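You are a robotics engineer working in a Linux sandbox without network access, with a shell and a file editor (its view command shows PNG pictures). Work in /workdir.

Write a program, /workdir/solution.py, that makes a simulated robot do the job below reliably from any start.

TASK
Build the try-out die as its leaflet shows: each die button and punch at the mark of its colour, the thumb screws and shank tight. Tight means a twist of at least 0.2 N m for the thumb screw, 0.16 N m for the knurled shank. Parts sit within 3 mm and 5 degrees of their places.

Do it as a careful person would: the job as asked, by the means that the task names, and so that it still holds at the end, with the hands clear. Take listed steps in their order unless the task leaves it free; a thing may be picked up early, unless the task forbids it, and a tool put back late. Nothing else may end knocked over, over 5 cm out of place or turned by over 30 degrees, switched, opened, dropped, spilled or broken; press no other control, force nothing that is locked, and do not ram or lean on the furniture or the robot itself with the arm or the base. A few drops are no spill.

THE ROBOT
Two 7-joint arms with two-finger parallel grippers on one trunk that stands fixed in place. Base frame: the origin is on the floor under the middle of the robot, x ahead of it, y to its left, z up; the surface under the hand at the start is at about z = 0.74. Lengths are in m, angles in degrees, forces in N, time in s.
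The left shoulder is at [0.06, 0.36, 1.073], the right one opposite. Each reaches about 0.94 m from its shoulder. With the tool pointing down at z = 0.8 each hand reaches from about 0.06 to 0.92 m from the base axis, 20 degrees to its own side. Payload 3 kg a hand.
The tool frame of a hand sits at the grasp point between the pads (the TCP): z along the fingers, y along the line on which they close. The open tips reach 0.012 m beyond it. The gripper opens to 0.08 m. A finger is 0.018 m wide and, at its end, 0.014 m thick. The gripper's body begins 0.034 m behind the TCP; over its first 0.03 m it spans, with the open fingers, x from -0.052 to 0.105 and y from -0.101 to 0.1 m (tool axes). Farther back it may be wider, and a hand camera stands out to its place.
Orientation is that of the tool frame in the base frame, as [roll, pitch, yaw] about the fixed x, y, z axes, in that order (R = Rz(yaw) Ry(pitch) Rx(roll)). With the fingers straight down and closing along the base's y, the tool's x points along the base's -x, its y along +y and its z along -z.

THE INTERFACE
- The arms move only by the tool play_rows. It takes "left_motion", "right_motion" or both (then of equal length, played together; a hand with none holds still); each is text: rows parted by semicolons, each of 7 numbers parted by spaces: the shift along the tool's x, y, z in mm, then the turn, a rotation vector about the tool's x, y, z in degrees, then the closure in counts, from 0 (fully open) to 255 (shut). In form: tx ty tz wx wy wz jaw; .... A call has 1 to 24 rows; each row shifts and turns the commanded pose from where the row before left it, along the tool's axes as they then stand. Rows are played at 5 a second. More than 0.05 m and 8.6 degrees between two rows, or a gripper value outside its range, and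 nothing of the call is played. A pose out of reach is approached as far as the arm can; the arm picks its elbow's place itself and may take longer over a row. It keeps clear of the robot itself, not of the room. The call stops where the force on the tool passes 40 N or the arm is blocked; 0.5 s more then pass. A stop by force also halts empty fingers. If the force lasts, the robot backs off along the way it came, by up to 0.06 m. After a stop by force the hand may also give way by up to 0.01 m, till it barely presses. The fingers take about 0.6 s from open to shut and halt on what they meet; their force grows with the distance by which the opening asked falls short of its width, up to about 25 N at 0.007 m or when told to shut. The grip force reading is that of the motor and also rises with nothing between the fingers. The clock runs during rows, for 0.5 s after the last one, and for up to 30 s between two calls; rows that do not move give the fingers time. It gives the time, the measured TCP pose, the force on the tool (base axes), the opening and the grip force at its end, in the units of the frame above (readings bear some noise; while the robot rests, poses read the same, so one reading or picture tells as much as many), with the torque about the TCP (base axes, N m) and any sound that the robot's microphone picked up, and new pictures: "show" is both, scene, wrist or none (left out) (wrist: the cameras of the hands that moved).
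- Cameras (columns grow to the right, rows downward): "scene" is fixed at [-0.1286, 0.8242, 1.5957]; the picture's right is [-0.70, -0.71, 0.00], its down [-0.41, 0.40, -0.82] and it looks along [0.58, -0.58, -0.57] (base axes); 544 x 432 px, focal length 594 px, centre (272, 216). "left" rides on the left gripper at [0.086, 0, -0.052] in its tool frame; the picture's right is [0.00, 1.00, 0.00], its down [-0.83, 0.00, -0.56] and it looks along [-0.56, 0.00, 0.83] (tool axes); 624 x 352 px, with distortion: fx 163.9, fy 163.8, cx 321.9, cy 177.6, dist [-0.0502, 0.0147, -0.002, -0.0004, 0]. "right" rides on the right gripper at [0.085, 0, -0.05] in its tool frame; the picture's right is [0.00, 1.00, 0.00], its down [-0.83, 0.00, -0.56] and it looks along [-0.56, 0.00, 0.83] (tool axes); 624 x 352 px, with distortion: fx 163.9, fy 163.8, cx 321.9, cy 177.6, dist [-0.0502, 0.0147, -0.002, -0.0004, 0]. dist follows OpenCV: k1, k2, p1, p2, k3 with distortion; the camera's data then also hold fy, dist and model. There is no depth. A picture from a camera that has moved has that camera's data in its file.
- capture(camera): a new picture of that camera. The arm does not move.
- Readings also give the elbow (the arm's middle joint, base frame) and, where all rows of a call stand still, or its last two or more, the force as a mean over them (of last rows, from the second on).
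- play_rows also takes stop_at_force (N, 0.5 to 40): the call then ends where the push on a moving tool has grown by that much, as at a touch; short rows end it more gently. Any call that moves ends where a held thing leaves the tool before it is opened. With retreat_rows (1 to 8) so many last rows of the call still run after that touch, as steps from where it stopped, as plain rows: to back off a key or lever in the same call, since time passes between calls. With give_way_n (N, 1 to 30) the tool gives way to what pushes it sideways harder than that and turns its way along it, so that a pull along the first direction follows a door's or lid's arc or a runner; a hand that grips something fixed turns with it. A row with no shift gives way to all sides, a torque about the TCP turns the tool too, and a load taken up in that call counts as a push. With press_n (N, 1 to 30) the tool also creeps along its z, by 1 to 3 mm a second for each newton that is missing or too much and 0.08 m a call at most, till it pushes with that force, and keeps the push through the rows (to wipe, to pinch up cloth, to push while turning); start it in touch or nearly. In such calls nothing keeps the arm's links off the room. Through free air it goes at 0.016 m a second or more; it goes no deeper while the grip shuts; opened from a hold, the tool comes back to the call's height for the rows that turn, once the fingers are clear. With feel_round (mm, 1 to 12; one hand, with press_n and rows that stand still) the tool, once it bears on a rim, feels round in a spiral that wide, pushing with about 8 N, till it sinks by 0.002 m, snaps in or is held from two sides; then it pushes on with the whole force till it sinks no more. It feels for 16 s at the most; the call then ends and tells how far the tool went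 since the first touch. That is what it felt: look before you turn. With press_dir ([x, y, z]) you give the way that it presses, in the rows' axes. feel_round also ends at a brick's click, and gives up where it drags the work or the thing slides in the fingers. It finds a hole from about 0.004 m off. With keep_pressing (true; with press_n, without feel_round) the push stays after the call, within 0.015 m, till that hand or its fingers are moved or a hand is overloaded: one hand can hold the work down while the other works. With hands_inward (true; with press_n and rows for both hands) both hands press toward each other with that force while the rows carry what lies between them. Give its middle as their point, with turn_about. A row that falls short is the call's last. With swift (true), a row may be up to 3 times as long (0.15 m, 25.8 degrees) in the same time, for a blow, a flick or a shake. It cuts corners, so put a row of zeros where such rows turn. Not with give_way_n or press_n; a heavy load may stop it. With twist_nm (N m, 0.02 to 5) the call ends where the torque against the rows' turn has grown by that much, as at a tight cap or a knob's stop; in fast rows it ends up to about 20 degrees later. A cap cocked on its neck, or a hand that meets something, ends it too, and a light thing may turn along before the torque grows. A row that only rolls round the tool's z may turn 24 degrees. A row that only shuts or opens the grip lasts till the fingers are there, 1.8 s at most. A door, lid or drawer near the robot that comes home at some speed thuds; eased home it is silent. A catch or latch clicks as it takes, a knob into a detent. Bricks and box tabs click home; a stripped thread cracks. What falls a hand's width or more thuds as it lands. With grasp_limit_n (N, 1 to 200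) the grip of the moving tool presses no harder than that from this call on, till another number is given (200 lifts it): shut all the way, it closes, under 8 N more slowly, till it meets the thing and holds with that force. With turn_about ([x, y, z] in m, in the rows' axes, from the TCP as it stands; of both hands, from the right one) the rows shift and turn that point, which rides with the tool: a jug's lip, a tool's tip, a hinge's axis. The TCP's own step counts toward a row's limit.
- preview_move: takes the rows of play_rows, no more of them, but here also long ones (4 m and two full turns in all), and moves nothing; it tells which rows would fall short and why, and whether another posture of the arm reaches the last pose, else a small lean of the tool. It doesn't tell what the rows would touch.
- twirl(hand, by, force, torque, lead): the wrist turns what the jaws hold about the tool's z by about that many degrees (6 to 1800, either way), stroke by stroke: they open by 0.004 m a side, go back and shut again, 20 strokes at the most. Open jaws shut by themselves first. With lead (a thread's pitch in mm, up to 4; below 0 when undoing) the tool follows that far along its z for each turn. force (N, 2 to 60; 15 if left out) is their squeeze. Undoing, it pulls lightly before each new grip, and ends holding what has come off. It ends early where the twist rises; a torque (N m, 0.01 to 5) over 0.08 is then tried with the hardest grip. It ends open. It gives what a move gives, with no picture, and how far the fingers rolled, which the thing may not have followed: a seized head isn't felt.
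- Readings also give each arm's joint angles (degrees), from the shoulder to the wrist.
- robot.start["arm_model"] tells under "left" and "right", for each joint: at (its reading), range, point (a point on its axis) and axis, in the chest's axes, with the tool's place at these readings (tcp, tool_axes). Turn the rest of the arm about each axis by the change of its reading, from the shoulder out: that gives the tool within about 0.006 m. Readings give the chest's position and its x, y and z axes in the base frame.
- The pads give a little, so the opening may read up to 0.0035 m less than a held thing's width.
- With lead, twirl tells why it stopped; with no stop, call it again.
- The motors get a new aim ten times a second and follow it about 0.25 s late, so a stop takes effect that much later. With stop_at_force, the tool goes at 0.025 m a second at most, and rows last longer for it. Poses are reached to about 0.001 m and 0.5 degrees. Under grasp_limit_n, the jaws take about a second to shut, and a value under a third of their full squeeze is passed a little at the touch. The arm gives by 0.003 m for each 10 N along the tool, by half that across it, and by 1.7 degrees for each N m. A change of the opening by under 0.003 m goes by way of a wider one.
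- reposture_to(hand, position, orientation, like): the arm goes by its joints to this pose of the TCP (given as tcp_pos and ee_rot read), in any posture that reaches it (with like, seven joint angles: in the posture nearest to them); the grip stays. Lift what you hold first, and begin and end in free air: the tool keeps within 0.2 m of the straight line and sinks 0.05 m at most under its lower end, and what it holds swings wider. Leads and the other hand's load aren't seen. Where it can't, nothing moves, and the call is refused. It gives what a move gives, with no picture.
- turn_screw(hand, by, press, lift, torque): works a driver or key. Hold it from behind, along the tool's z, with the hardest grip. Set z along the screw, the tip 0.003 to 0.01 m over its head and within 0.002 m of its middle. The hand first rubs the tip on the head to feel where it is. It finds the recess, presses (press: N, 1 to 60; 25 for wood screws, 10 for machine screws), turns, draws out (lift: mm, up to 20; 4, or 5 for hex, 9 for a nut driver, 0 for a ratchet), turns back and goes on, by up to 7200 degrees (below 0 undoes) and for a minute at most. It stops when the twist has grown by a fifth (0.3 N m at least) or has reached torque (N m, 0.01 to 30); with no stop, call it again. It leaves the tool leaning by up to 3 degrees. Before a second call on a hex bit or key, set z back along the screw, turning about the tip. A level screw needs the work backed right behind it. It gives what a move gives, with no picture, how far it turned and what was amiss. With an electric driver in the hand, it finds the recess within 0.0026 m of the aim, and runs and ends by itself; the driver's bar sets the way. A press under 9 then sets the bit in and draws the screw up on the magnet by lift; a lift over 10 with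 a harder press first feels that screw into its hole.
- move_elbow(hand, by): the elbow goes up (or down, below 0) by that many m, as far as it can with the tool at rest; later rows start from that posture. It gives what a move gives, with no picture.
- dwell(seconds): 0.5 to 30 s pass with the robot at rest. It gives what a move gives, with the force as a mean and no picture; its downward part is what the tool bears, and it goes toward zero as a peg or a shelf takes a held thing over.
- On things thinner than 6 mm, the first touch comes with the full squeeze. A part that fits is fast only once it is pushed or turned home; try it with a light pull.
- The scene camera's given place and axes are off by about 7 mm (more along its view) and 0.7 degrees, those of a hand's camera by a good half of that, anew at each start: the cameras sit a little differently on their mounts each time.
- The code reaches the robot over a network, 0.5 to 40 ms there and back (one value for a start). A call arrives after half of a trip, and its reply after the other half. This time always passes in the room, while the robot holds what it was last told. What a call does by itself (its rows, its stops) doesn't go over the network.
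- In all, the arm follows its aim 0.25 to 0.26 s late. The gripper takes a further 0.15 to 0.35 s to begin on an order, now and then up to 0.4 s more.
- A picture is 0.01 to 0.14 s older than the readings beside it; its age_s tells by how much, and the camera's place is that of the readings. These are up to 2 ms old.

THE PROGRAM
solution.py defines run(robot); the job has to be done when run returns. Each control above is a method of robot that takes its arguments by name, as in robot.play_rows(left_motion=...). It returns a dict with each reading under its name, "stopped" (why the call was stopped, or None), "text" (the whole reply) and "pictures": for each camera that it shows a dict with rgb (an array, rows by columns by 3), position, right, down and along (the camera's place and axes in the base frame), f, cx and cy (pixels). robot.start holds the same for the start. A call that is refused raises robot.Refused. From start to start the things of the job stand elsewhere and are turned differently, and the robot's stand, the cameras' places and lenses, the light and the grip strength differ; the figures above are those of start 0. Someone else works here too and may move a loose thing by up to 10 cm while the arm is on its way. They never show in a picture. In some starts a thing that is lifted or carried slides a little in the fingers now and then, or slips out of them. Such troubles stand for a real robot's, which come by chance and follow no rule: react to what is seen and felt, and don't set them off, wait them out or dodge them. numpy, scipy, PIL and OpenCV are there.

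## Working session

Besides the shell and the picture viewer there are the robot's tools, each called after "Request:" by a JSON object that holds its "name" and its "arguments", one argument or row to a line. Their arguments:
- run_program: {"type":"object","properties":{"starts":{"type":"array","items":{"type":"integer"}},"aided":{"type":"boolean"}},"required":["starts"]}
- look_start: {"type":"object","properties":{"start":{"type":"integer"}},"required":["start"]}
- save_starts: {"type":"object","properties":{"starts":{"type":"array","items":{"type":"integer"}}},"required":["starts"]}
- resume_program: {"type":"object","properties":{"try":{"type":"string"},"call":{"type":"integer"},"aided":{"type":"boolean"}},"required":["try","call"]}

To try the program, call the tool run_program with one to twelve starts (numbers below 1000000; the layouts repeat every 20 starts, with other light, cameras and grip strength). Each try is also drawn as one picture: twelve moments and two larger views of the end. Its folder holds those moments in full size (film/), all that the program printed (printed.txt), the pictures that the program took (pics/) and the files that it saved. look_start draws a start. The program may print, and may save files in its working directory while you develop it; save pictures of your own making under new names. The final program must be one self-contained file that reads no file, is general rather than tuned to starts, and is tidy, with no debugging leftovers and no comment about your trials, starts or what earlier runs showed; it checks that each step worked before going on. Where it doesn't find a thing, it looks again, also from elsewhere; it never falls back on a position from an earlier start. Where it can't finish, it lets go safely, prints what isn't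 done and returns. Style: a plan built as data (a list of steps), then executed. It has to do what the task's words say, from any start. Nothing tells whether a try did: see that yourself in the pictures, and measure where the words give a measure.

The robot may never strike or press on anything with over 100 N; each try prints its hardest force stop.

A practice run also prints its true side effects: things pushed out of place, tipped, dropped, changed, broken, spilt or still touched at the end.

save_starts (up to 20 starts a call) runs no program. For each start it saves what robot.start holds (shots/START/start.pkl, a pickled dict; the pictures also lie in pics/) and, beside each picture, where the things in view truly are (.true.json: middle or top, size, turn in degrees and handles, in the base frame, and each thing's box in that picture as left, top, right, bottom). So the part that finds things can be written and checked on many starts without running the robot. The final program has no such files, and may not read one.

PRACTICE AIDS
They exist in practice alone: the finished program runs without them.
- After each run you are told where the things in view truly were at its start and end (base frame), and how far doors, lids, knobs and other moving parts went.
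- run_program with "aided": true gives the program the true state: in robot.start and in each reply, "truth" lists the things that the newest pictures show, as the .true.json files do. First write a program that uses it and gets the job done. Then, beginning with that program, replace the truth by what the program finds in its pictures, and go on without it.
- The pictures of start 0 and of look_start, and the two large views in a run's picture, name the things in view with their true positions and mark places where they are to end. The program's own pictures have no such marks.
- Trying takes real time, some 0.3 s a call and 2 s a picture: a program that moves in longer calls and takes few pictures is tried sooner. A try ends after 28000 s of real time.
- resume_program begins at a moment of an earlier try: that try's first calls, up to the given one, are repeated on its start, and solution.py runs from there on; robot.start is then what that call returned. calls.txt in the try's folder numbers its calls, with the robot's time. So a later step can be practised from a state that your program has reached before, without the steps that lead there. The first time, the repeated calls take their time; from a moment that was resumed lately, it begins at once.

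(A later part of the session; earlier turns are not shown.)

```bash
cd /workdir && cat src/10_geometry.py src/20_things.py
```

```text
import base64
import collections
import contextlib
import dataclasses
import functools
import itertools
import zlib

import cv2
import numpy as np
from scipy import ndimage
from scipy.spatial.transform import Rotation

MM = 0.001
UP = np.array([0.0, 0.0, 1.0])


# ------------------------------------------------------------------ geometry

def frame(position=(0, 0, 0), axes=None):
    """A pose as a 4 x 4 matrix."""
    pose = np.eye(4)
    pose[:3, 3] = position
    if axes is not None:
        pose[:3, :3] = axes
    return pose


def turn(axis, degrees):
    """A pose that only turns, about "x", "y" or "z"."""
    i, j = {"x": (1, 2), "y": (2, 0), "z": (0, 1)}[axis]
    cos, sin = np.cos(np.radians(degrees)), np.sin(np.radians(degrees))
    pose = np.eye(4)
    pose[i, i], pose[i, j], pose[j, i], pose[j, j] = cos, -sin, sin, cos
    return pose


def inverse(pose):
    return np.linalg.inv(pose)


def apply(pose, points):
    """The points as the pose carries them; with a stack of poses, one set of points for each."""
    shift = pose[:3, 3] if pose.ndim == 2 else pose[:, None, :3, 3]
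    return np.asarray(points) @ np.swapaxes(pose[..., :3, :3], -1, -2) + shift


def shifted(pose, by):
    return frame(by) @ pose


def nudged(pose, step):
    """The pose shifted by step[:3] and turned in place by step[3:], both in base axes."""
    return frame(pose[:3, 3] + step[:3], cv2.Rodrigues(np.asarray(step[3:], float))[0] @ pose[:3, :3])


def step_between(start, end):
    """The step for which nudged(start, step) is end."""
    rotation = Rotation.from_matrix(end[:3, :3] @ start[:3, :3].T)
    return np.r_[end[:3, 3] - start[:3, 3], rotation.as_rotvec()]


def mismatch(a, b):
    """How far apart two poses are, in metres; a degree counts as a millimetre."""
    step = step_between(a, b)
    return max(norm(step[:3]), np.degrees(norm(step[3:])) * MM)


def along_lines(knots, metres, degrees):
    """Poses on the straight lines from knot to knot, at most so far apart, and closer at both ends."""
    steps = [step_between(a, b) for a, b in zip(knots, knots[1:])]
    marks = np.cumsum([0] + [max(norm(step[:3]) / metres, np.degrees(norm(step[3:])) / degrees, 1e-6) for step in steps])
    strides = np.ones(int(np.ceil(marks[-1])))
    if len(strides) > 1:
        strides = np.r_[0.4, strides[1:], 0.6, 0.2]
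    stops = np.interp(np.cumsum(strides) / strides.sum() * marks[-1], marks, range(len(knots)))[:-1]
    return np.array([nudged(knots[int(at)], steps[int(at)] * (at % 1)) for at in stops] + [knots[-1]])


def norm(vectors):
    return np.sqrt(np.sum(np.square(vectors), axis=-1))


def unit(vectors):
    return vectors / np.maximum(norm(vectors), 1e-12)[..., None]


def heading(vector):
    return np.degrees(np.arctan2(vector[1], vector[0]))


def angle_between(a, b):
    return np.degrees(np.arccos(np.clip(unit(a) @ unit(b), -1, 1)))


def wrapped(degrees, period=360):
    return (degrees + period / 2) % period - period / 2


def spread(low, high, spacing):
    """The middles of the equal pieces, each about `spacing` long, into which a span is cut."""
    count = max(1, round((high - low) / spacing))
    return low + (np.arange(count) + 0.5) / count * (high - low)


def lattice(xs, ys, zs):
    return np.stack(np.meshgrid(xs, ys, zs, indexing="ij"), -1)


def line_samples(a, b, spacing):
    """Points inside a segment, each with its direction."""
    along = np.subtract(b, a)
    return [(*(a + unit(along) * run), *unit(along)) for run in spread(0, norm(along), spacing)]


def circle_samples(x, y, z, radius):
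    """Points on a level circle, each with its tangent."""
    a = np.arange(20) * np.pi / 10
    return np.c_[x + radius * np.cos(a), y + radius * np.sin(a), z + 0 * a, -np.sin(a), np.cos(a), 0 * a]


def box_distance(gaps):
    """The signed distance of a point that is this far outside each of a few crossed slabs."""
    return np.sqrt(sum(np.maximum(gap, 0) ** 2 for gap in gaps)) + np.minimum(functools.reduce(np.maximum, gaps), 0)


class Shape:
    """A rigid body of boxes and upright cylinders, with upright holes and flat marks. Given in mm.

    boxes and marks: (x0, x1, y0, y1, z0, z1); rounds and holes: (x, y, z0, z1, radius).
    """

    def __init__(self, boxes=(), rounds=(), holes=(), marks=(), spacing=3.0):
        self.boxes, self.marks = np.reshape(boxes, (-1, 3, 2)) * MM, np.reshape(marks, (-1, 3, 2)) * MM
        self.rounds, self.holes = np.reshape(rounds, (-1, 5)) * MM, np.reshape(holes, (-1, 5)) * MM
        self.spacing = spacing * MM
        edges = [circle_samples(x, y, z, r) for x, y, z0, z1, r in (*self.rounds, *self.holes) for z in (z0, z1)]
        for box in (*self.boxes, *self.marks):
            for a, b in itertools.combinations(sorted(set(itertools.product(*box))), 2):
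                if np.count_nonzero(np.subtract(a, b)) == 1:
                    edges.append(line_samples(a, b, self.spacing))
        self.edges = np.vstack(edges)
        corners = [corner for box in self.boxes for corner in itertools.product(*box)]
        self.hull = np.vstack([self.edges[:, :3], np.reshape(corners, (-1, 3))])
        self.low, self.high = self.hull.min(0), self.hull.max(0)
        self.middle, self.size = (self.low + self.high) / 2, self.high - self.low
        self.reach = norm(self.hull - self.middle).max()

    def skin(self):
        """Points spread evenly over the outside, the normal at each, and whether it lies over a bore."""
        samples = []
        for box, axis, side in itertools.product(self.boxes, range(3), range(2)):
            spans = [[box[k, side]] if k == axis else spread(*box[k], self.spacing) for k in range(3)]
            samples += [(*point, *np.eye(3)[axis] * (2 * side - 1)) for point in itertools.product(*spans)]
        for x, y, z0, z1, radius in self.rounds:
            rings = [(radius, z, 1, 0) for z in spread(z0, z1, self.spacing)]
            rings += [(r, z, 0, up) for r in spread(0, radius, self.spacing) for z, up in ((z0, -1), (z1, 1))]
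            samples += [(x + r * np.cos(a), y + r * np.sin(a), z, out * np.cos(a), out * np.sin(a), up)
                        for r, z, out, up in rings for a in spread(0, 2 * np.pi, self.spacing / r) + z / MM]
        points, normals = np.hsplit(np.array(samples), 2)
        outside = self.distance(points + normals * MM / 10) > 0
        return points[outside], normals[outside], self.distance(points[outside]) > MM / 10

    def hit(self, eye, rays, grow=0.0):
        """At which multiple of each ray from the eye the body is first met (inf: never). Holes count as filled."""
        rays = np.ascontiguousarray(rays.T) + 1e-12

        def slab(axis, low, high):
            a, b = (low - grow - eye[axis]) / rays[axis], (high + grow - eye[axis]) / rays[axis]
            return np.minimum(a, b), np.maximum(a, b)

        def tube(x, y, radius):
            off, flat = eye[:2] - (x, y), rays[0] ** 2 + rays[1] ** 2
            nearest = -(off @ rays[:2]) / flat
            half = np.sqrt(np.maximum(nearest ** 2 - (off @ off - (radius + grow) ** 2) / flat, 0))
            return nearest - half, nearest + half

        first = np.full(rays.shape[1], np.inf)
        for spans in itertools.chain(([slab(axis, *box[axis]) for axis in range(3)] for box in self.boxes),
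                                     ([tube(x, y, r), slab(2, z0, z1)] for x, y, z0, z1, r in self.rounds)):
            enter = functools.reduce(np.maximum, [span[0] for span in spans])
            leave = functools.reduce(np.minimum, [span[1] for span in spans])
            first = np.where((enter < leave) & (leave > 0), np.minimum(first, enter), first)
        return first

    def distance(self, points, limit=np.inf):
        """The distance of each point from the body, below 0 inside, up to a limit."""
        points = np.ascontiguousarray(np.moveaxis(points, -1, 0))
        low, high = points.reshape(3, -1).min(1) - limit, points.reshape(3, -1).max(1) + limit

        def from_rounds(rounds):
            for x, y, z0, z1, r in rounds:
                if low[0] < x + r and x - r < high[0] and low[1] < y + r and y - r < high[1] and low[2] < z1:
                    yield box_distance([np.hypot(points[0] - x, points[1] - y) - r,
                                        np.maximum(z0 - points[2], points[2] - z1)])

        boxes = [box_distance([np.maximum(a - along, along - b) for along, (a, b) in zip(points, box)])
                 for box in self.boxes[np.all((self.boxes[..., 1] > low) & (self.boxes[..., 0] < high), 1)]]
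        nearest = functools.reduce(np.minimum, [*boxes, *from_rounds(self.rounds)], np.full(points.shape[1:], limit))
        for hole in from_rounds(self.holes + np.array([0, 0, -MM, 3 * MM, 0])):
            nearest = np.maximum(nearest, -hole)
        return nearest

    def outline(self, eye):
        """The edge points, with tangents, that an eye at this place can see."""
        samples = [self.edges]
        for x, y, z0, z1, radius in self.rounds:
            off = eye[:2] - (x, y)
            if norm(off) > 1.5 * radius:
                for side in (-1, 1):
                    a = np.arctan2(off[1], off[0]) + side * np.arccos(radius / norm(off))
                    foot = (x + radius * np.cos(a), y + radius * np.sin(a))
                    samples.append(line_samples((*foot, z0), (*foot, z1), self.spacing))
        samples = np.vstack(samples)
        return samples[self.hit(eye, samples[:, :3] - eye, -0.05 * MM) > 1]


class Body:
    """A kind of thing at a pose in the base frame."""

    def __init__(self, kind, pose, movable=False):
        self.kind, self.shape, self.pose = kind, kind.shape, pose
        self.movable = movable  # plans may count on its being put aside first

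    @property
    def middle(self):
        return apply(self.pose, self.shape.middle)

    @property
    def sight(self):
        """The point to look at."""
        return self.middle + UP * max(self.hull[:, 2].max() - self.middle[2] - 4 * MM, 0)

    @property
    def hull(self):
        return apply(self.pose, self.shape.hull)

    @property
    def tilt(self):
        return angle_between(self.pose[:3, 2], UP)

    def hit(self, eye, rays, grow=0.0):
        """How far each ray of length 1 runs from the eye to the body (inf: it misses)."""
        first = np.full(len(rays), np.inf, np.float32)
        to_middle = (self.middle - eye).astype(rays.dtype)
        near = to_middle @ to_middle - (rays @ to_middle) ** 2 < (self.shape.reach + 2 * grow) ** 2
        if near.any():
            first[near] = self.shape.hit(apply(inverse(self.pose), eye), rays[near] @ self.pose[:3, :3], grow)
        return first

    def distance(self, points, limit=np.inf):
        return self.shape.distance(apply(inverse(self.pose), points), limit)

    def gaps(self, shape, poses, limit):
        """How far a shape stays from this body at each of these poses, up to a limit."""
        to_here = inverse(self.pose) @ poses
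        to_there, gaps = inverse(to_here), np.full(len(poses), limit)
        middles = apply(to_here, [shape.middle])[:, 0]
        near = self.shape.distance(middles) < shape.reach + limit
        near &= shape.distance(apply(to_there, [self.shape.middle])[:, 0]) < self.shape.reach + limit
        if near.any():
            close = np.all((self.shape.hull > middles[near].min(0) - shape.reach - limit)
                           & (self.shape.hull < middles[near].max(0) + shape.reach + limit), 1)
            if close.any():
                gaps[near] = shape.distance(apply(to_there[near], self.shape.hull[close]), limit).min(1)
            back = self.shape.distance(apply(to_here[near], shape.hull), limit).min(1)
            gaps[near] = np.minimum(gaps[near], back)
        return gaps

    def outline(self, eye):
        samples = self.shape.outline(apply(inverse(self.pose), eye))
        return apply(self.pose, samples[:, :3]), samples[:, 3:] @ self.pose[:3, :3].T


def move_together(bodies, pose):
    """Gives the first body that pose; the others ride along with it."""
    motion = pose @ inverse(bodies[0].pose)
    for body in bodies:
        body.pose = motion @ body.pose


# ------------------------------------------------------------------ the things of the job

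ROOM, SLATE, GREEN, BLUE, STEEL, DARK, ORANGE, GOLD, RED, BLACK, SILVER = range(11)


@dataclasses.dataclass(frozen=True, eq=False)
class Kind:
    """A kind of thing. A part stands on z = 0 the way up that it is fitted."""

    name: str
    colour: int
    shape: Shape
    grips: tuple = ()         # at which heights (mm) the fingers may hold it
    ends_alike: bool = False  # it may be fitted either way up
    stands: bool = True       # it stands safely on a flat place

    @property
    def is_round(self):
        return not len(self.shape.boxes)


def button(name, colour, bore):
    shape = Shape(rounds=[(0, 0, 0, 20, 8)], holes=[(0, 0, 0, 20, bore)], spacing=2.5)
    return Kind(f"{name} die button", colour, shape, (16, 12), ends_alike=True)


def punch(name, colour, tip):
    shape = Shape(rounds=[(0, 0, 0, 14, tip), (0, 0, 14, 51, 5.5), (0, 0, 51, 59, 7.5)], spacing=2.5)
    return Kind(f"{name} punch", colour, shape, (55, 39), stands=False)


BUTTONS = button("gold", GOLD, 2.8), button("black", BLACK, 4), button("silver", SILVER, 5)
PUNCHES = punch("gold", GOLD, 2.5), punch("black", BLACK, 3.5), punch("silver", SILVER, 4.5)
COLLAR = Kind("brass collar", GOLD, Shape(rounds=[(0, 0, 0, 16, 12)], holes=[(0, 0, 0, 16, 7)]), (12, 8), True)
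SPRING = Kind("die spring", RED, Shape(rounds=[(0, 0, 0, 30, 10.8)], holes=[(0, 0, 0, 30, 7)]), (26, 22, 17), True)
SCREW = Kind("thumb screw", SILVER, Shape(rounds=[(0, 0, 0, 24, 3), (0, 0, 24, 32, 6.5), (0, 0, 32, 42, 12.5)],
                                          spacing=2.5), (37,), stands=False)
SHANK = Kind("knurled shank", BLACK, Shape(rounds=[(0, 0, 0, 40, 12.5)], holes=[(0, 0, 0, 12, 5)]), (34, 27, 20, 8))

STATIONS, POSTS, SCREW_HOLES = (-25, 0, 25), (-76, 76), (-48, 48)
SHOE = Kind("die shoe", BLUE, Shape(
    boxes=[(-100, 100, -40, 40, 0, 22)], rounds=[(x, 0, 22, 103, 6) for x in POSTS],
    holes=[(x, 0, 14, 22, 8.9) for x in STATIONS], marks=[(x - 6, x + 6, -33, -27, 22, 22) for x in STATIONS],
    spacing=5))
GUIDE_PLATE = Kind("guide plate", STEEL, Shape(
    boxes=[(-90, 90, -20, 20, 0, 10)], holes=[(x, 0, 0, 10, r) for x, r in zip(POSTS + STATIONS, (7, 7, 3.9, 4.9, 5.9))],
    marks=[(x - 6, x + 6, -18, -12, 10, 10) for x in STATIONS[:2]], spacing=5), (5,))
PUNCH_PLATE = Kind("punch plate", DARK, Shape(
    boxes=[(-90, 90, -20, 20, 0, 12)],
    holes=[(x, 0, 0, 12, 7) for x in POSTS + STATIONS] + [(x, 0, 0, 12, 4.3) for x in SCREW_HOLES], spacing=5), (6,))
TOP_PLATE = Kind("top plate", ORANGE, Shape(
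    boxes=[(-62, 62, -20, 20, 0, 16)], rounds=[(0, 0, 16, 26, 4)],
    holes=[(x, 0, 0, 9, 9) for x in STATIONS] + [(x, 0, 0, 16, 4.1) for x in SCREW_HOLES], spacing=5), (8, 14))
BARE_STEEL = {kind: Kind("posts or stud", SILVER, Shape(rounds=kind.shape.rounds / MM)) for kind in (SHOE, TOP_PLATE)}
PARTS = (GUIDE_PLATE, PUNCH_PLATE, TOP_PLATE, *BUTTONS, *PUNCHES, COLLAR, COLLAR, SPRING, SPRING, SCREW, SCREW, SHANK)

BENCH_Z = 0.74
BENCH = Kind("bench", SLATE, Shape(boxes=[(-216, 216, -636, 636, -30, 0)], spacing=25))
BENCH_IN_VIEW = Kind("bench", SLATE, Shape(
    boxes=[(-216, 10, -636, 636, -1, 0), (10, 216, -636, -400, -1, 0), (10, 216, 400, 636, -1, 0)], spacing=20))
WALLS = Kind("walls and shelf", ROOM, Shape(
    boxes=[(219, 400, -800, 900, -300, 900), (-800, 400, -800, -639, -300, 900), (80, 219, -325, 325, 395, 600),
           (130, 219, 225, 275, 320, 395), (130, 219, -275, -225, 320, 395)], spacing=100))
UNSEEN = Kind("what has not been looked at", ROOM, Shape(
    boxes=[(-216, 216, -636, 636, 0, 115), (-800, 400, -800, -620, -300, 900)], spacing=200))
CLUTTER = Kind("where a loose part may stand", ROOM, Shape(boxes=[(-216, 216, -636, 636, 0, 72)], spacing=200))
LEAFLET_STAND = Kind("leaflet", ROOM, Shape(boxes=[(0, 190, -210, 210, 0, 297)], spacing=10))
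LEAFLET_ON_BENCH = frame((0.0125, 0, 0)) @ turn("y", 28)
TRAY = Kind("parts tray", GREEN, Shape(
    boxes=[(-100, 100, -120, 120, 0, 12), (63, 87, -35, 115, 47, 65), (63, 87, -35, -27, 12, 47),
           (63, 87, 107, 115, 12, 47), (-40, 40, -102, -78, 12, 38)],
    rounds=[(x, y, 12, 18, 3) for x, y in ((0, 95), (0, 36), (0, -26), (-72, -93), (-72, -45), (-72, 50), (-72, 95))],
    holes=[(75, y, 47, 65, 6.6) for y in (-10, 40, 90)] + [(x, -90, 13, 38, 3.9) for x in (-24, 24)], spacing=7))
TRAY_TOPS = (0, -90, 38), (75, 15, 65), (75, 65, 65)
HOLDERS = ([(75, y, 14) for y in (-10, 40, 90)], 51), ([(x, -90, 14) for x in (-24, 24)], 24)
SHOE_DRAG_RADIUS = 0.08
BOARD = Kind("plate board", GREEN, Shape(
    boxes=[(-100, 100, -100, 100, 0, 12), (-95, 95, -40, -30, 12, 22), (-95, 95, 30, 40, 12, 22)], spacing=7))

DOWN = turn("y", 180)
OPEN = 80 * MM
PALM = Kind("hand", ROOM, Shape(
    boxes=[(-23, 23, -103, 103, -60, -34), (-32, 32, -103, 103, -100, -60), (-52, -23, -17, 17, -83, -46),
           (72, 110, -14, 14, -84, -49), (30, 80, -8, 8, -100, -66)], rounds=[(0, 0, -290, -100, 48)], spacing=12))


@functools.cache
def fingers(opening_mm, closing_mm=0):
    """The fingers at an opening, with the space that they sweep as they close by so much."""
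    inner, outer = (opening_mm - closing_mm) / 2, opening_mm / 2
    return Kind("fingers", ROOM, Shape(
        boxes=[(-9, 9, inner, outer + 14, -7, 12), (-11, 11, inner + 6, outer + 25, -34, -7),
               (-9, 9, -outer - 14, -inner, -7, 12), (-11, 11, -outer - 25, -inner - 6, -34, -7)], spacing=5))
```

```bash
cd /workdir && cat src/30_vision.py src/40_arm.py
```

```text
# ------------------------------------------------------------------ pictures

DULL, BRIGHT, BORE = range(3)  # metal is bright where it mirrors what is above it


@functools.cache
def network():
    """The layers of a small convolutional network that tells what each pixel shows: weights and biases."""
    values = np.sinh(np.frombuffer(zlib.decompress(base64.b64decode(NETWORK)), np.int8) / 20) / 10
    layers = []
    for shape in [(3, 3, 12, 24)] + [(3, 3, 24, 24)] * 6 + [(24, 13)]:
        weights, biases, values = np.split(values.astype(np.float32), [np.prod(shape), np.prod(shape) + shape[-1]])
        layers.append((weights.reshape(shape), biases))
    return layers


def recognise(rgb):
    """For each pixel of a picture: how likely each colour is, and whether it is dull, bright or a bore."""
    def convolve(image, layer):
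        (weights, biases), (rows, columns) = network()[layer], image.shape[:2]
        padded = np.pad(image, ((1, 1), (1, 1), (0, 0)))
        return np.maximum(sum(padded[i:i + rows, j:j + columns] @ weights[i, j] for i, j in np.ndindex(3, 3)) + biases, 0)

    def level(image, depth):
        fine = convolve(image, min(1 + depth, 3))
        if depth == 4:
            return fine
        coarse = level(cv2.resize(fine, None, fx=0.5, fy=0.5), depth + 1)
        return convolve(fine + cv2.resize(coarse, fine.shape[1::-1], interpolation=cv2.INTER_NEAREST), max(6 - depth, 4))

    shades = np.log((rgb + 10) / 100) @ np.array([[1 / 3, 4, 0], [1 / 3, -4, -4], [1 / 3, 0, 4]], np.float32)
    quarters = np.concatenate([shades[i::2, j::2] for i, j in np.ndindex(2, 2)], -1)
    weights, biases = network()[-1]
    verdicts = np.moveaxis(level(convolve(quarters, 0), 0) @ weights + biases, -1, 0)
    odds = np.exp([cv2.resize(np.clip(verdict, -60, 60), rgb.shape[1::-1]).ravel() for verdict in verdicts])
    bright, bore = odds[-2:] / (1 + odds[-2:])
    return np.float16(odds[:-2] / odds[:-2].sum(0)), np.float16([1 - bright, bright * (1 - bore), bore])


class Camera:
    """A hand camera: its lens, and where it sits on the tool."""

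    def __init__(self, picture, tool):
        self.focal, self.centre = np.array([picture["f"], picture["fy"]]), np.array([picture["cx"], picture["cy"]])
        self.distortion = np.array(picture["dist"], float)
        axes = Rotation.from_matrix(np.transpose([picture[key] for key in ("right", "down", "along")])).as_matrix()
        self.mount = inverse(tool) @ frame(picture["position"], axes)
        self.rows, self.columns = picture["rgb"].shape[:2]
        pixels = np.indices((self.rows, self.columns))[::-1].reshape(2, -1).T
        flat = cv2.undistortPoints(((pixels - self.centre) / self.focal)[:, None], np.eye(3), self.distortion)[:, 0]
        self.rays = unit(np.c_[flat, np.ones(len(flat))]).astype(np.float32)

    def project(self, points):
        """The pixel (column, row) of each point in the camera's frame."""
        depth = np.maximum(points[..., 2], MM)
        x, y = np.clip(points[..., 0] / depth, -3, 3), np.clip(points[..., 1] / depth, -3, 3)
        k1, k2, p1, p2, k3 = self.distortion
        r2 = x * x + y * y
        radial = 1 + r2 * (k1 + r2 * (k2 + r2 * k3)) + 2 * p1 * y + 2 * p2 * x
        return np.stack([x * radial + p2 * r2, y * radial + p1 * r2], -1) * self.focal + self.centre


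class View:
    """One picture of a hand camera. Its colours are balanced on the white body of the hand."""

    def __init__(self, picture, camera, tool, opening):
        self.camera, self.tool = camera, tool
        self.fingers = Body(fingers(round(opening / MM)), tool)
        rgb = picture["rgb"].astype(np.float32)
        white = np.median(rgb[-14:, camera.columns // 3:-camera.columns // 3] + 1, axis=(0, 1))
        rgb *= 120 / np.median(rgb + 1) * white.mean() / white
        self.light = (rgb / 120) ** 2.2
        self.colours, self.sheens = recognise(rgb)

    @property
    def pose(self):
        return self.tool @ self.camera.mount

    @property
    def eye(self):
        return self.pose[:3, 3]

    def project(self, points):
        return self.camera.project(apply(inverse(self.pose), points))

    def frames(self, pixels):
        """Which of these pixels lie inside the picture."""
        columns, rows = pixels[..., 0], pixels[..., 1]
        return (columns > 20) & (columns < self.camera.columns - 20) & (rows > 3) & (rows < self.camera.rows - 3)

    def behind_hand(self, rays):
        """How far each ray runs till it meets the camera's own hand (inf: it passes)."""
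        return np.where(rays @ self.tool[:3, 2] < 0.33, 0, self.fingers.hit(self.eye, rays, 1.5 * MM))

    def light_at(self, pixels):
        return cv2.remap(self.light, pixels.astype(np.float32), None, cv2.INTER_CUBIC)


class Backdrop:
    """A view with the known bodies drawn into it: whatever differs from them is something new in front."""

    def __init__(self, view, bodies):
        self.view, self.eye = view, view.eye
        self.rays = view.camera.rays @ view.pose[:3, :3].T.astype(np.float32)
        self.depth = view.behind_hand(self.rays)
        self.colour = np.full(len(self.rays), ROOM, np.uint8)
        self.votes = {}
        for body in bodies:
            self.add(body)

    def add(self, body):
        depth = body.hit(self.eye, self.rays, MM if body.kind.is_round else 0)
        nearer = depth < self.depth
        self.depth[nearer], self.colour[nearer] = depth[nearer], body.kind.colour
        self.votes = {}
        if body.kind in BARE_STEEL:
            self.add(Body(BARE_STEEL[body.kind], body.pose))

    def evidence(self, points, colour, sheens=None):
        """For each point: whether it is in sight, and how its pixel speaks for (1) or against (-1) that colour."""
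        view = self.view
        if colour not in self.votes:
            wanted, known = np.float32([view.colours[colour], np.take_along_axis(view.colours, self.colour[None], 0)[0]])
            if colour == BLACK:  # it is easily taken for the dark plate
                wanted += view.colours[DARK] * np.where(self.colour == DARK, 0.23, 0.7)
                known[self.colour == DARK] = 0
            self.votes = {colour: np.where(self.colour == colour, 0.3 * wanted, 1.3 * wanted - 0.7 * known) - 0.3}
        pixels = view.project(points)
        seen = view.frames(pixels)
        index = np.rint(pixels).astype(int) @ (1, view.camera.columns) * seen
        seen &= norm(points - self.eye) < self.depth[index] + 2 * MM
        votes = self.votes[colour][index] * seen
        if sheens is not None:
            mirrors_bench = (sheens == DULL) & (colour == SILVER)
            votes *= np.where(votes > 0, 0.3 + 0.7 * view.sheens[sheens, index], 1 - 0.7 * mirrors_bench)
        return seen & (self.colour[index] != colour), votes


# ------------------------------------------------------------------ fitting shapes to pictures

def freedom(x=0.0, y=0.0, z=0.0, roll=0.0, pitch=0.0, yaw=0.0, axes=np.eye(3)):
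    """The steps by which a pose may be off: mm along and degrees about the given axes, one to a row."""
    return np.r_[x * MM, y * MM, z * MM, np.radians([roll, pitch, yaw])][:, None] * np.kron(np.eye(2), axes.T)


MOUNT_FREEDOM = freedom(4, 4, 10, 0.7, 0.7, 0.7)


def match_edges(view, body, others, span):
    """The body's edge points in a view, their normals, how far along them an edge is seen, and how clearly."""
    eye = view.eye
    points, tangents = body.outline(eye)
    rays, ranges = unit(points - eye), norm(points - eye)
    seen = view.frames(view.project(points)) & (view.behind_hand(rays) > ranges)
    for other in others:
        if other is not body and seen.any():
            seen &= other.hit(eye, rays) > ranges - 2 * MM
    if not seen.any():
        return np.zeros((0, 3)), np.zeros((0, 2)), np.zeros(0), np.zeros(0)
    points, pixels = points[seen], view.project(points[seen])
    normals = unit(view.project(points + tangents[seen] * MM / 10) - pixels)[:, ::-1] * (-1, 1)
    offsets = np.arange(-span - 1, span + 1.1, 0.5)
    light = view.light_at(pixels[:, None] + offsets[:, None] * normals[:, None])
    slope = norm(light[:, 2:] - light[:, :-2])
    before, here, after = slope[:, :-2], slope[:, 1:-1], slope[:, 2:]
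    contrast = here / (norm(light[:, 2:-2]) + 0.15) * ((here > before) & (here >= after))
    best = np.arange(len(points)), np.argmax(contrast * np.exp(-(offsets[2:-2] / span) ** 2), 1)
    shift = 0.25 * (before - after)[best] / np.minimum((before - 2 * here + after)[best], -1e-9)
    clarity = contrast[best] ** 2 / (contrast[best] ** 2 + 0.08 ** 2)
    return points, normals, offsets[2:-2][best[1]] + np.clip(shift, -0.25, 0.25), clarity


def align(groups, views, others, spans, cameras=()):
    """Moves each group of bodies, and the mounts of the given cameras, till the edges lie on those in the views.

    groups: pairs of (bodies that move as one, their freedom). spans: how many pixels are searched in each round.
    """
    freedoms = [free for _, free in groups] + [MOUNT_FREEDOM] * len(cameras)
    others = [*others, *(body for bodies, _ in groups for body in bodies)]
    total = np.zeros(6 * len(freedoms))
    for span in spans:
        normal, pull = np.eye(len(total)), -total
        for view, (index, (bodies, free)) in itertools.product(views, enumerate(groups)):
            for body in bodies:
                points, normals, offsets, clarity = match_edges(view, body, others, span)
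                moved = view.project(points[:, None] + np.eye(3) * 1e-5) - view.project(points)[:, None]
                slope = np.einsum("nij,nj->ni", moved, normals) / 1e-5
                effect = np.zeros((len(points), len(freedoms), 6))
                effect[:, index] = np.c_[slope, np.cross(points - bodies[0].middle, slope)] @ free.T
                if view.camera in cameras:
                    slope, local = slope @ view.pose[:3, :3], apply(inverse(view.pose), points)
                    column = len(groups) + cameras.index(view.camera)
                    effect[:, column] = -np.c_[slope, np.cross(local, slope)] @ MOUNT_FREEDOM.T
                effect = effect.reshape(len(points), len(total))
                weight = clarity / (1 + (offsets / (0.3 * span)) ** 2) / max(span / 1.5, 1) ** 2
                normal, pull = normal + effect.T @ (effect * weight[:, None]), pull + effect.T @ (weight * offsets)
        change = np.linalg.solve(normal, pull)
        total += change
        steps = [part @ free for part, free in zip(change.reshape(-1, 6), freedoms)]
        for (bodies, _), step in zip(groups, steps):
            move_together(bodies, nudged(frame(bodies[0].middle), step) @ shifted(bodies[0].pose, -bodies[0].middle))
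        for camera, step in zip(cameras, steps[len(groups):]):
            camera.mount = camera.mount @ nudged(np.eye(4), step)


def agreement(bodies, views, others):
    """The share of the bodies' edges that lie on edges in the views."""
    offsets, clarity = np.hstack([match_edges(view, body, [*others, *bodies], 2)[2:] for view in views for body in bodies])
    return np.sum(clarity * np.exp(-offsets ** 2)) / (len(offsets) + 10)


def lock_on(bodies, free, views, others, guesses=()):
    """Aligns bodies that move as one: from where they are, else also from poses round about. Gives the agreement."""
    def aligned(pose, span):
        move_together(bodies, pose)
        align([(bodies, free)], views, others, np.geomspace(span, 1.5, 4 + span // 3))
        return agreement(bodies, views, others), bodies[0].pose

    before, dice = bodies[0].pose, np.random.default_rng(0)
    share, pose = aligned(before, 4)
    if share < 0.6:
        guesses = [before, *guesses, *(nudged(before, step) for step in dice.normal(size=(8, 6)) @ free)]
        rival = max((aligned(guess, 18) for guess in guesses), key=lambda option: option[0])
        if rival[0] > share + 0.04:
            share, pose = rival
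    move_together(bodies, pose)
    return share


def coverage(kind, poses, backdrops, place):
    """For each pose near a place: the area that looks like the kind less the area that does not, and the area in sight."""
    every = 1 + len(kind.shape.skin[0]) // 450
    points, normals, bores = (samples[::every] for samples in kind.shape.skin)
    points, normals = apply(poses, points), normals @ np.swapaxes(poses[:, :3, :3], 1, 2)
    score, whole = 0, 0
    for backdrop in backdrops:
        to_eye = backdrop.eye - points
        squareness = np.einsum("psk,psk->ps", to_eye, normals)
        area = np.maximum(squareness, 0) / norm(to_eye) ** 3
        sheens = np.where(bores, BORE, 2 * squareness * normals[..., 2] > to_eye[..., 2]) if kind.is_round else None
        seen, votes = backdrop.evidence(points, kind.colour, sheens)
        score, whole = score + np.sum(area * votes, 1), whole + np.sum(area * seen, 1)
    patch = every * kind.shape.spacing ** 2 / sum(norm(backdrop.eye - place) ** -2 for backdrop in backdrops)
    return score * patch, whole * patch


def likeness(body, backdrops):
    """How well the views bear out a body: 1 if it is plainly there, -1 if it is plainly not, 0 if it is hidden."""
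    score, whole = coverage(body.kind, body.pose[None], backdrops, body.middle)
    return score[0] / (whole[0] + 15 * MM ** 2)


def is_there(body, backdrops):
    """Whether the views bear out a body, and at least two of them each by itself."""
    return likeness(body, backdrops) > 0.25 and sum(likeness(body, [backdrop]) > 0.2 for backdrop in backdrops) > 1


def sightings(colour, backdrops, grid, blur):
    """The places of a grid where two or more views agree on something new of that colour, the plainest first."""
    votes, voters, loudest = 0, 0.3, 0
    for backdrop in backdrops:
        seen, value = backdrop.evidence(grid, colour)
        weight = np.minimum(0.25 / norm(grid - backdrop.eye), 1) ** 2
        votes, voters, loudest = votes + weight * value, voters + weight * seen, np.maximum(loudest, weight * value)
    share = ndimage.gaussian_filter(np.maximum((votes - loudest) / voters, 0), blur)
    peaks = (share == ndimage.maximum_filter(share, np.round(4 * np.array(blur) + 1).astype(int))) & (share > 0.02)
    return grid[peaks][np.argsort(-share[peaks])]


def slant(poses):
    """By how many degrees each pose is off standing or lying flat."""
    return wrapped(np.degrees(np.arccos(np.clip(poses[:, 2, 2], -1, 1))), 90)


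def plausibility(kind, poses, backdrops, place, support):
    """The coverage of each pose, less something where it leans, floats over its support or is sunk in it."""
    shape, score = kind.shape, coverage(kind, poses, backdrops, place)[0]
    if support:
        feelers = apply(poses, np.vstack([shape.hull[::3], np.linspace(shape.low, shape.high, 9) * UP]))
        gap = np.min([body.distance(feelers, 20 * MM) for body in support], axis=(0, 2))
        score -= 0.15 * np.abs(score) * (np.abs(slant(poses)) > 5) + np.maximum(np.abs(gap) - MM, 0) * shape.reach
    return score


def best_poses(kind, seeds, free, backdrops, support, rounds=14):
    """Improves the likeliest of these poses by random trials. Gives those that differ, the best first."""
    shape, dice, place = kind.shape, np.random.default_rng(0), apply(seeds[0], kind.shape.middle)
    poses, scores = seeds, plausibility(kind, seeds, backdrops, place, support)
    for size, count in zip(np.geomspace(1, 0.1, rounds), np.geomspace(24, 4, rounds).astype(int)):
        order = np.argsort(-scores)
        best_of_each_tilt = np.sort(np.unique(np.round(poses[order, 2, 2] * 1.6), return_index=True)[1])
        order = np.r_[order[best_of_each_tilt], np.delete(order, best_of_each_tilt)][:count]
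        tried = np.repeat(poses[order], 100 // len(order), 0)
        steps = dice.normal(size=(len(tried), 6)) * (dice.random((len(tried), 6)) < 0.7) @ free * size
        middles = apply(tried, [shape.middle])[:, 0] + steps[:, :3]
        tried[:, :3, :3] = Rotation.from_rotvec(steps[:, 3:]).as_matrix() @ tried[:, :3, :3]
        slight = np.radians(slant(tried))[:, None]
        righting = unit(np.cross(tried[:, :3, 2], UP)) * slight * (np.abs(slight) * shape.reach < 4 * MM)
        tried[:, :3, :3] = Rotation.from_rotvec(righting).as_matrix() @ tried[:, :3, :3]
        tried[:, :3, 3] = middles - tried[:, :3, :3] @ shape.middle
        rated = np.c_[scores[order], plausibility(kind, tried, backdrops, place, support).reshape(len(order), -1)]
        tried = np.concatenate([poses[order, None], tried.reshape(len(order), -1, 4, 4)], 1)
        poses, scores = tried[np.arange(len(order)), rated.argmax(1)], rated.max(1)
    poses = poses[np.argsort(-scores)]
    ends = apply(poses, [shape.low * UP, shape.high * UP]).reshape(-1, 6)
    return [pose for index, pose in enumerate(poses) if np.all(norm(ends[:index] - ends[index]) > 4 * MM)]


# ------------------------------------------------------------------ the arms

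class Trouble(Exception):
    """Something did not go as it should; the step may be tried again."""


class Linkage:
    """The joints of one arm."""

    def __init__(self, model, chest):
        self.zero = np.array(model["at"])
        self.low, self.high = np.transpose(model["range"])
        self.pivots = apply(chest, model["point"])
        self.axes = unit(np.array(model["axis"])) @ chest[:3, :3].T
        self.tool = chest @ frame(model["tcp"], Rotation.from_matrix(np.transpose(model["tool_axes"])).as_matrix())
        self.shoulder = self.pivots[0]

    def forward(self, joints):
        """For each row of joint angles: the tool's pose, and the pivots and axes of the joints."""
        motion, pivots, axes = np.tile(np.eye(4), (len(joints), 1, 1)), [], []
        for pivot, axis, angles in zip(self.pivots, self.axes, np.radians(joints - self.zero).T):
            pivots.append(motion[:, :3, :3] @ pivot + motion[:, :3, 3])
            axes.append(motion[:, :3, :3] @ axis)
            motion[:, :3, :3] = motion[:, :3, :3] @ Rotation.from_rotvec(np.outer(angles, axis)).as_matrix()
            motion[:, :3, 3] = pivots[-1] - motion[:, :3, :3] @ pivot
        return motion @ self.tool, np.stack(pivots, 1), np.stack(axes, 1)

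    def solve(self, poses):
        """For each tool pose: joint angles with the elbow up, and by how many degrees they are within limits."""
        poses = np.array(poses)
        joints = np.tile(self.zero, (len(poses), 1))
        for round_ in range(28):
            now, pivots, axes = self.forward(joints)
            along = now[:, :3, 2]
            twist = np.arctan2(np.sum(now[:, :3, 1] * poses[:, :3, 0] - now[:, :3, 0] * poses[:, :3, 1], 1),
                               np.sum(now[:, :3, :2] * poses[:, :3, :2], (1, 2)))
            error = np.c_[4 * (poses - now)[:, :3, 3], np.cross(along, poses[:, :3, 2]) + along * twist[:, None]]
            effect = np.concatenate([4 * np.cross(axes, now[:, None, :3, 3] - pivots), axes], 2)
            ease = np.radians(-joints) * [0, 0, 0.5, 0, 0.1, 0, 0] * (round_ < 20)
            ease[:, 6] = twist * np.sum(along * axes[:, 6], 1)
            error -= np.einsum("njk,nj->nk", effect, ease)
            push = np.linalg.solve(effect.transpose(0, 2, 1) @ effect + 0.004 * np.eye(6), error[..., None])
            step = (effect @ push)[..., 0]
            joints = joints + np.degrees(ease + step / np.maximum(1, norm(step) / 0.35)[:, None])
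        middle = (self.low + self.high) / 2
        joints = middle + wrapped(joints - middle)
        slack = np.minimum(np.minimum(joints - self.low, self.high - joints).min(1), np.abs(joints[:, 3]) - 38)
        return joints, np.where(norm(error) < 0.01, slack, -90)


class Arm:
    """One arm: what it last read, what it holds, and its moves."""

    def __init__(self, robot, name):
        start = robot.start
        self.robot, self.name = robot, name
        self.linkage = Linkage(start["arm_model"][name], frame(start["chest position"], np.transpose(start["chest axes"])))
        self.rest = frame(self.linkage.shoulder * (1, 1.1, 1) + (0.3, 0, 0)) @ DOWN
        self.opening = OPEN
        self.load = None  # the body in the fingers, with its pose in the tool's frame
        self.snags = []   # the grasps that have failed
        self.read(start)
        self.camera = Camera(start["pictures"][name], self.pose)

    def read(self, reply):
        def reading(key):
            return np.array(reply[f"{self.name}_{key}"])

        self.pose = frame(reading("tcp_pos"), Rotation.from_euler("xyz", reading("ee_rot"), degrees=True).as_matrix())
        self.width, self.joints, self.stopped = float(reading("grip_width")), reading("joint angles"), reply["stopped"]
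        if self.load and self.is_shut:
            raise Trouble(f"the {self.load.kind.name} slipped out of the fingers")
        return reply

    def distance(self, points):
        return norm((points - self.linkage.shoulder)[..., :2])

    @property
    def is_shut(self):
        return self.width < 4 * MM

    @property
    def held(self):
        return Body(self.load.kind, self.pose @ self.load.pose)

    @property
    def at_rest(self):
        return mismatch(self.pose, self.rest) < 0.03

    def play(self, poses, **options):
        """Goes through these poses, one to a row, till a call is stopped."""
        jaw = round(255 * (1 - self.opening / OPEN))
        steps = [step_between(np.eye(4), inverse(a) @ b) for a, b in zip([self.pose, *poses], poses)]
        rows = [" ".join(f"{value:.3f}" for value in (*step[:3] / MM, *np.degrees(step[3:]))) + f" {jaw}" for step in steps]
        for first in range(0, len(rows), 24):
            self.read(self.robot.play_rows(**{f"{self.name}_motion": ";".join(rows[first:first + 24])}, **options))
            if self.stopped:
                return

    def move(self, *targets, pace=0.03, **options):
        """Goes along straight lines through these poses, by at most `pace` metres in a row."""
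        self.play(along_lines([self.pose, *targets], pace, 8), **options)

    def settle(self, target, within=0.5 * MM):
        """Goes to a pose close by, and takes up what the joints have left over."""
        for _ in range(4):
            if mismatch(self.pose, target) > within:
                self.move(target, pace=5 * MM, stop_at_force=10)
                if self.stopped:
                    return

    def raise_elbow(self):
        """Brings the elbow back up, where the plans take it to be."""
        joints, slack = self.linkage.solve([self.pose])
        now, wanted = self.linkage.forward(np.vstack([self.joints, joints]))[1][:, 3, 2]
        if slack[0] > 0 and wanted - now > 0.015:
            self.read(self.robot.move_elbow(hand=self.name, by=float(wanted - now)))

    def untwist(self):
        """At rest, brings the joints back to the posture that the plans take them to have."""
        angles = Rotation.from_matrix(self.rest[:3, :3]).as_euler("xyz", degrees=True)
        self.read(self.robot.reposture_to(hand=self.name, position=self.rest[:3, 3].tolist(), orientation=angles.tolist(),
                                          like=self.linkage.solve([self.rest])[0][0].tolist()))

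    def grip(self, opening):
        if opening != self.opening:
            self.opening = opening
            self.play([self.pose])

    def look(self):
        self.read(self.robot.dwell(seconds=0.5))
        return View(self.robot.capture(camera=self.name)["pictures"][self.name], self.camera, self.pose, self.width)
```

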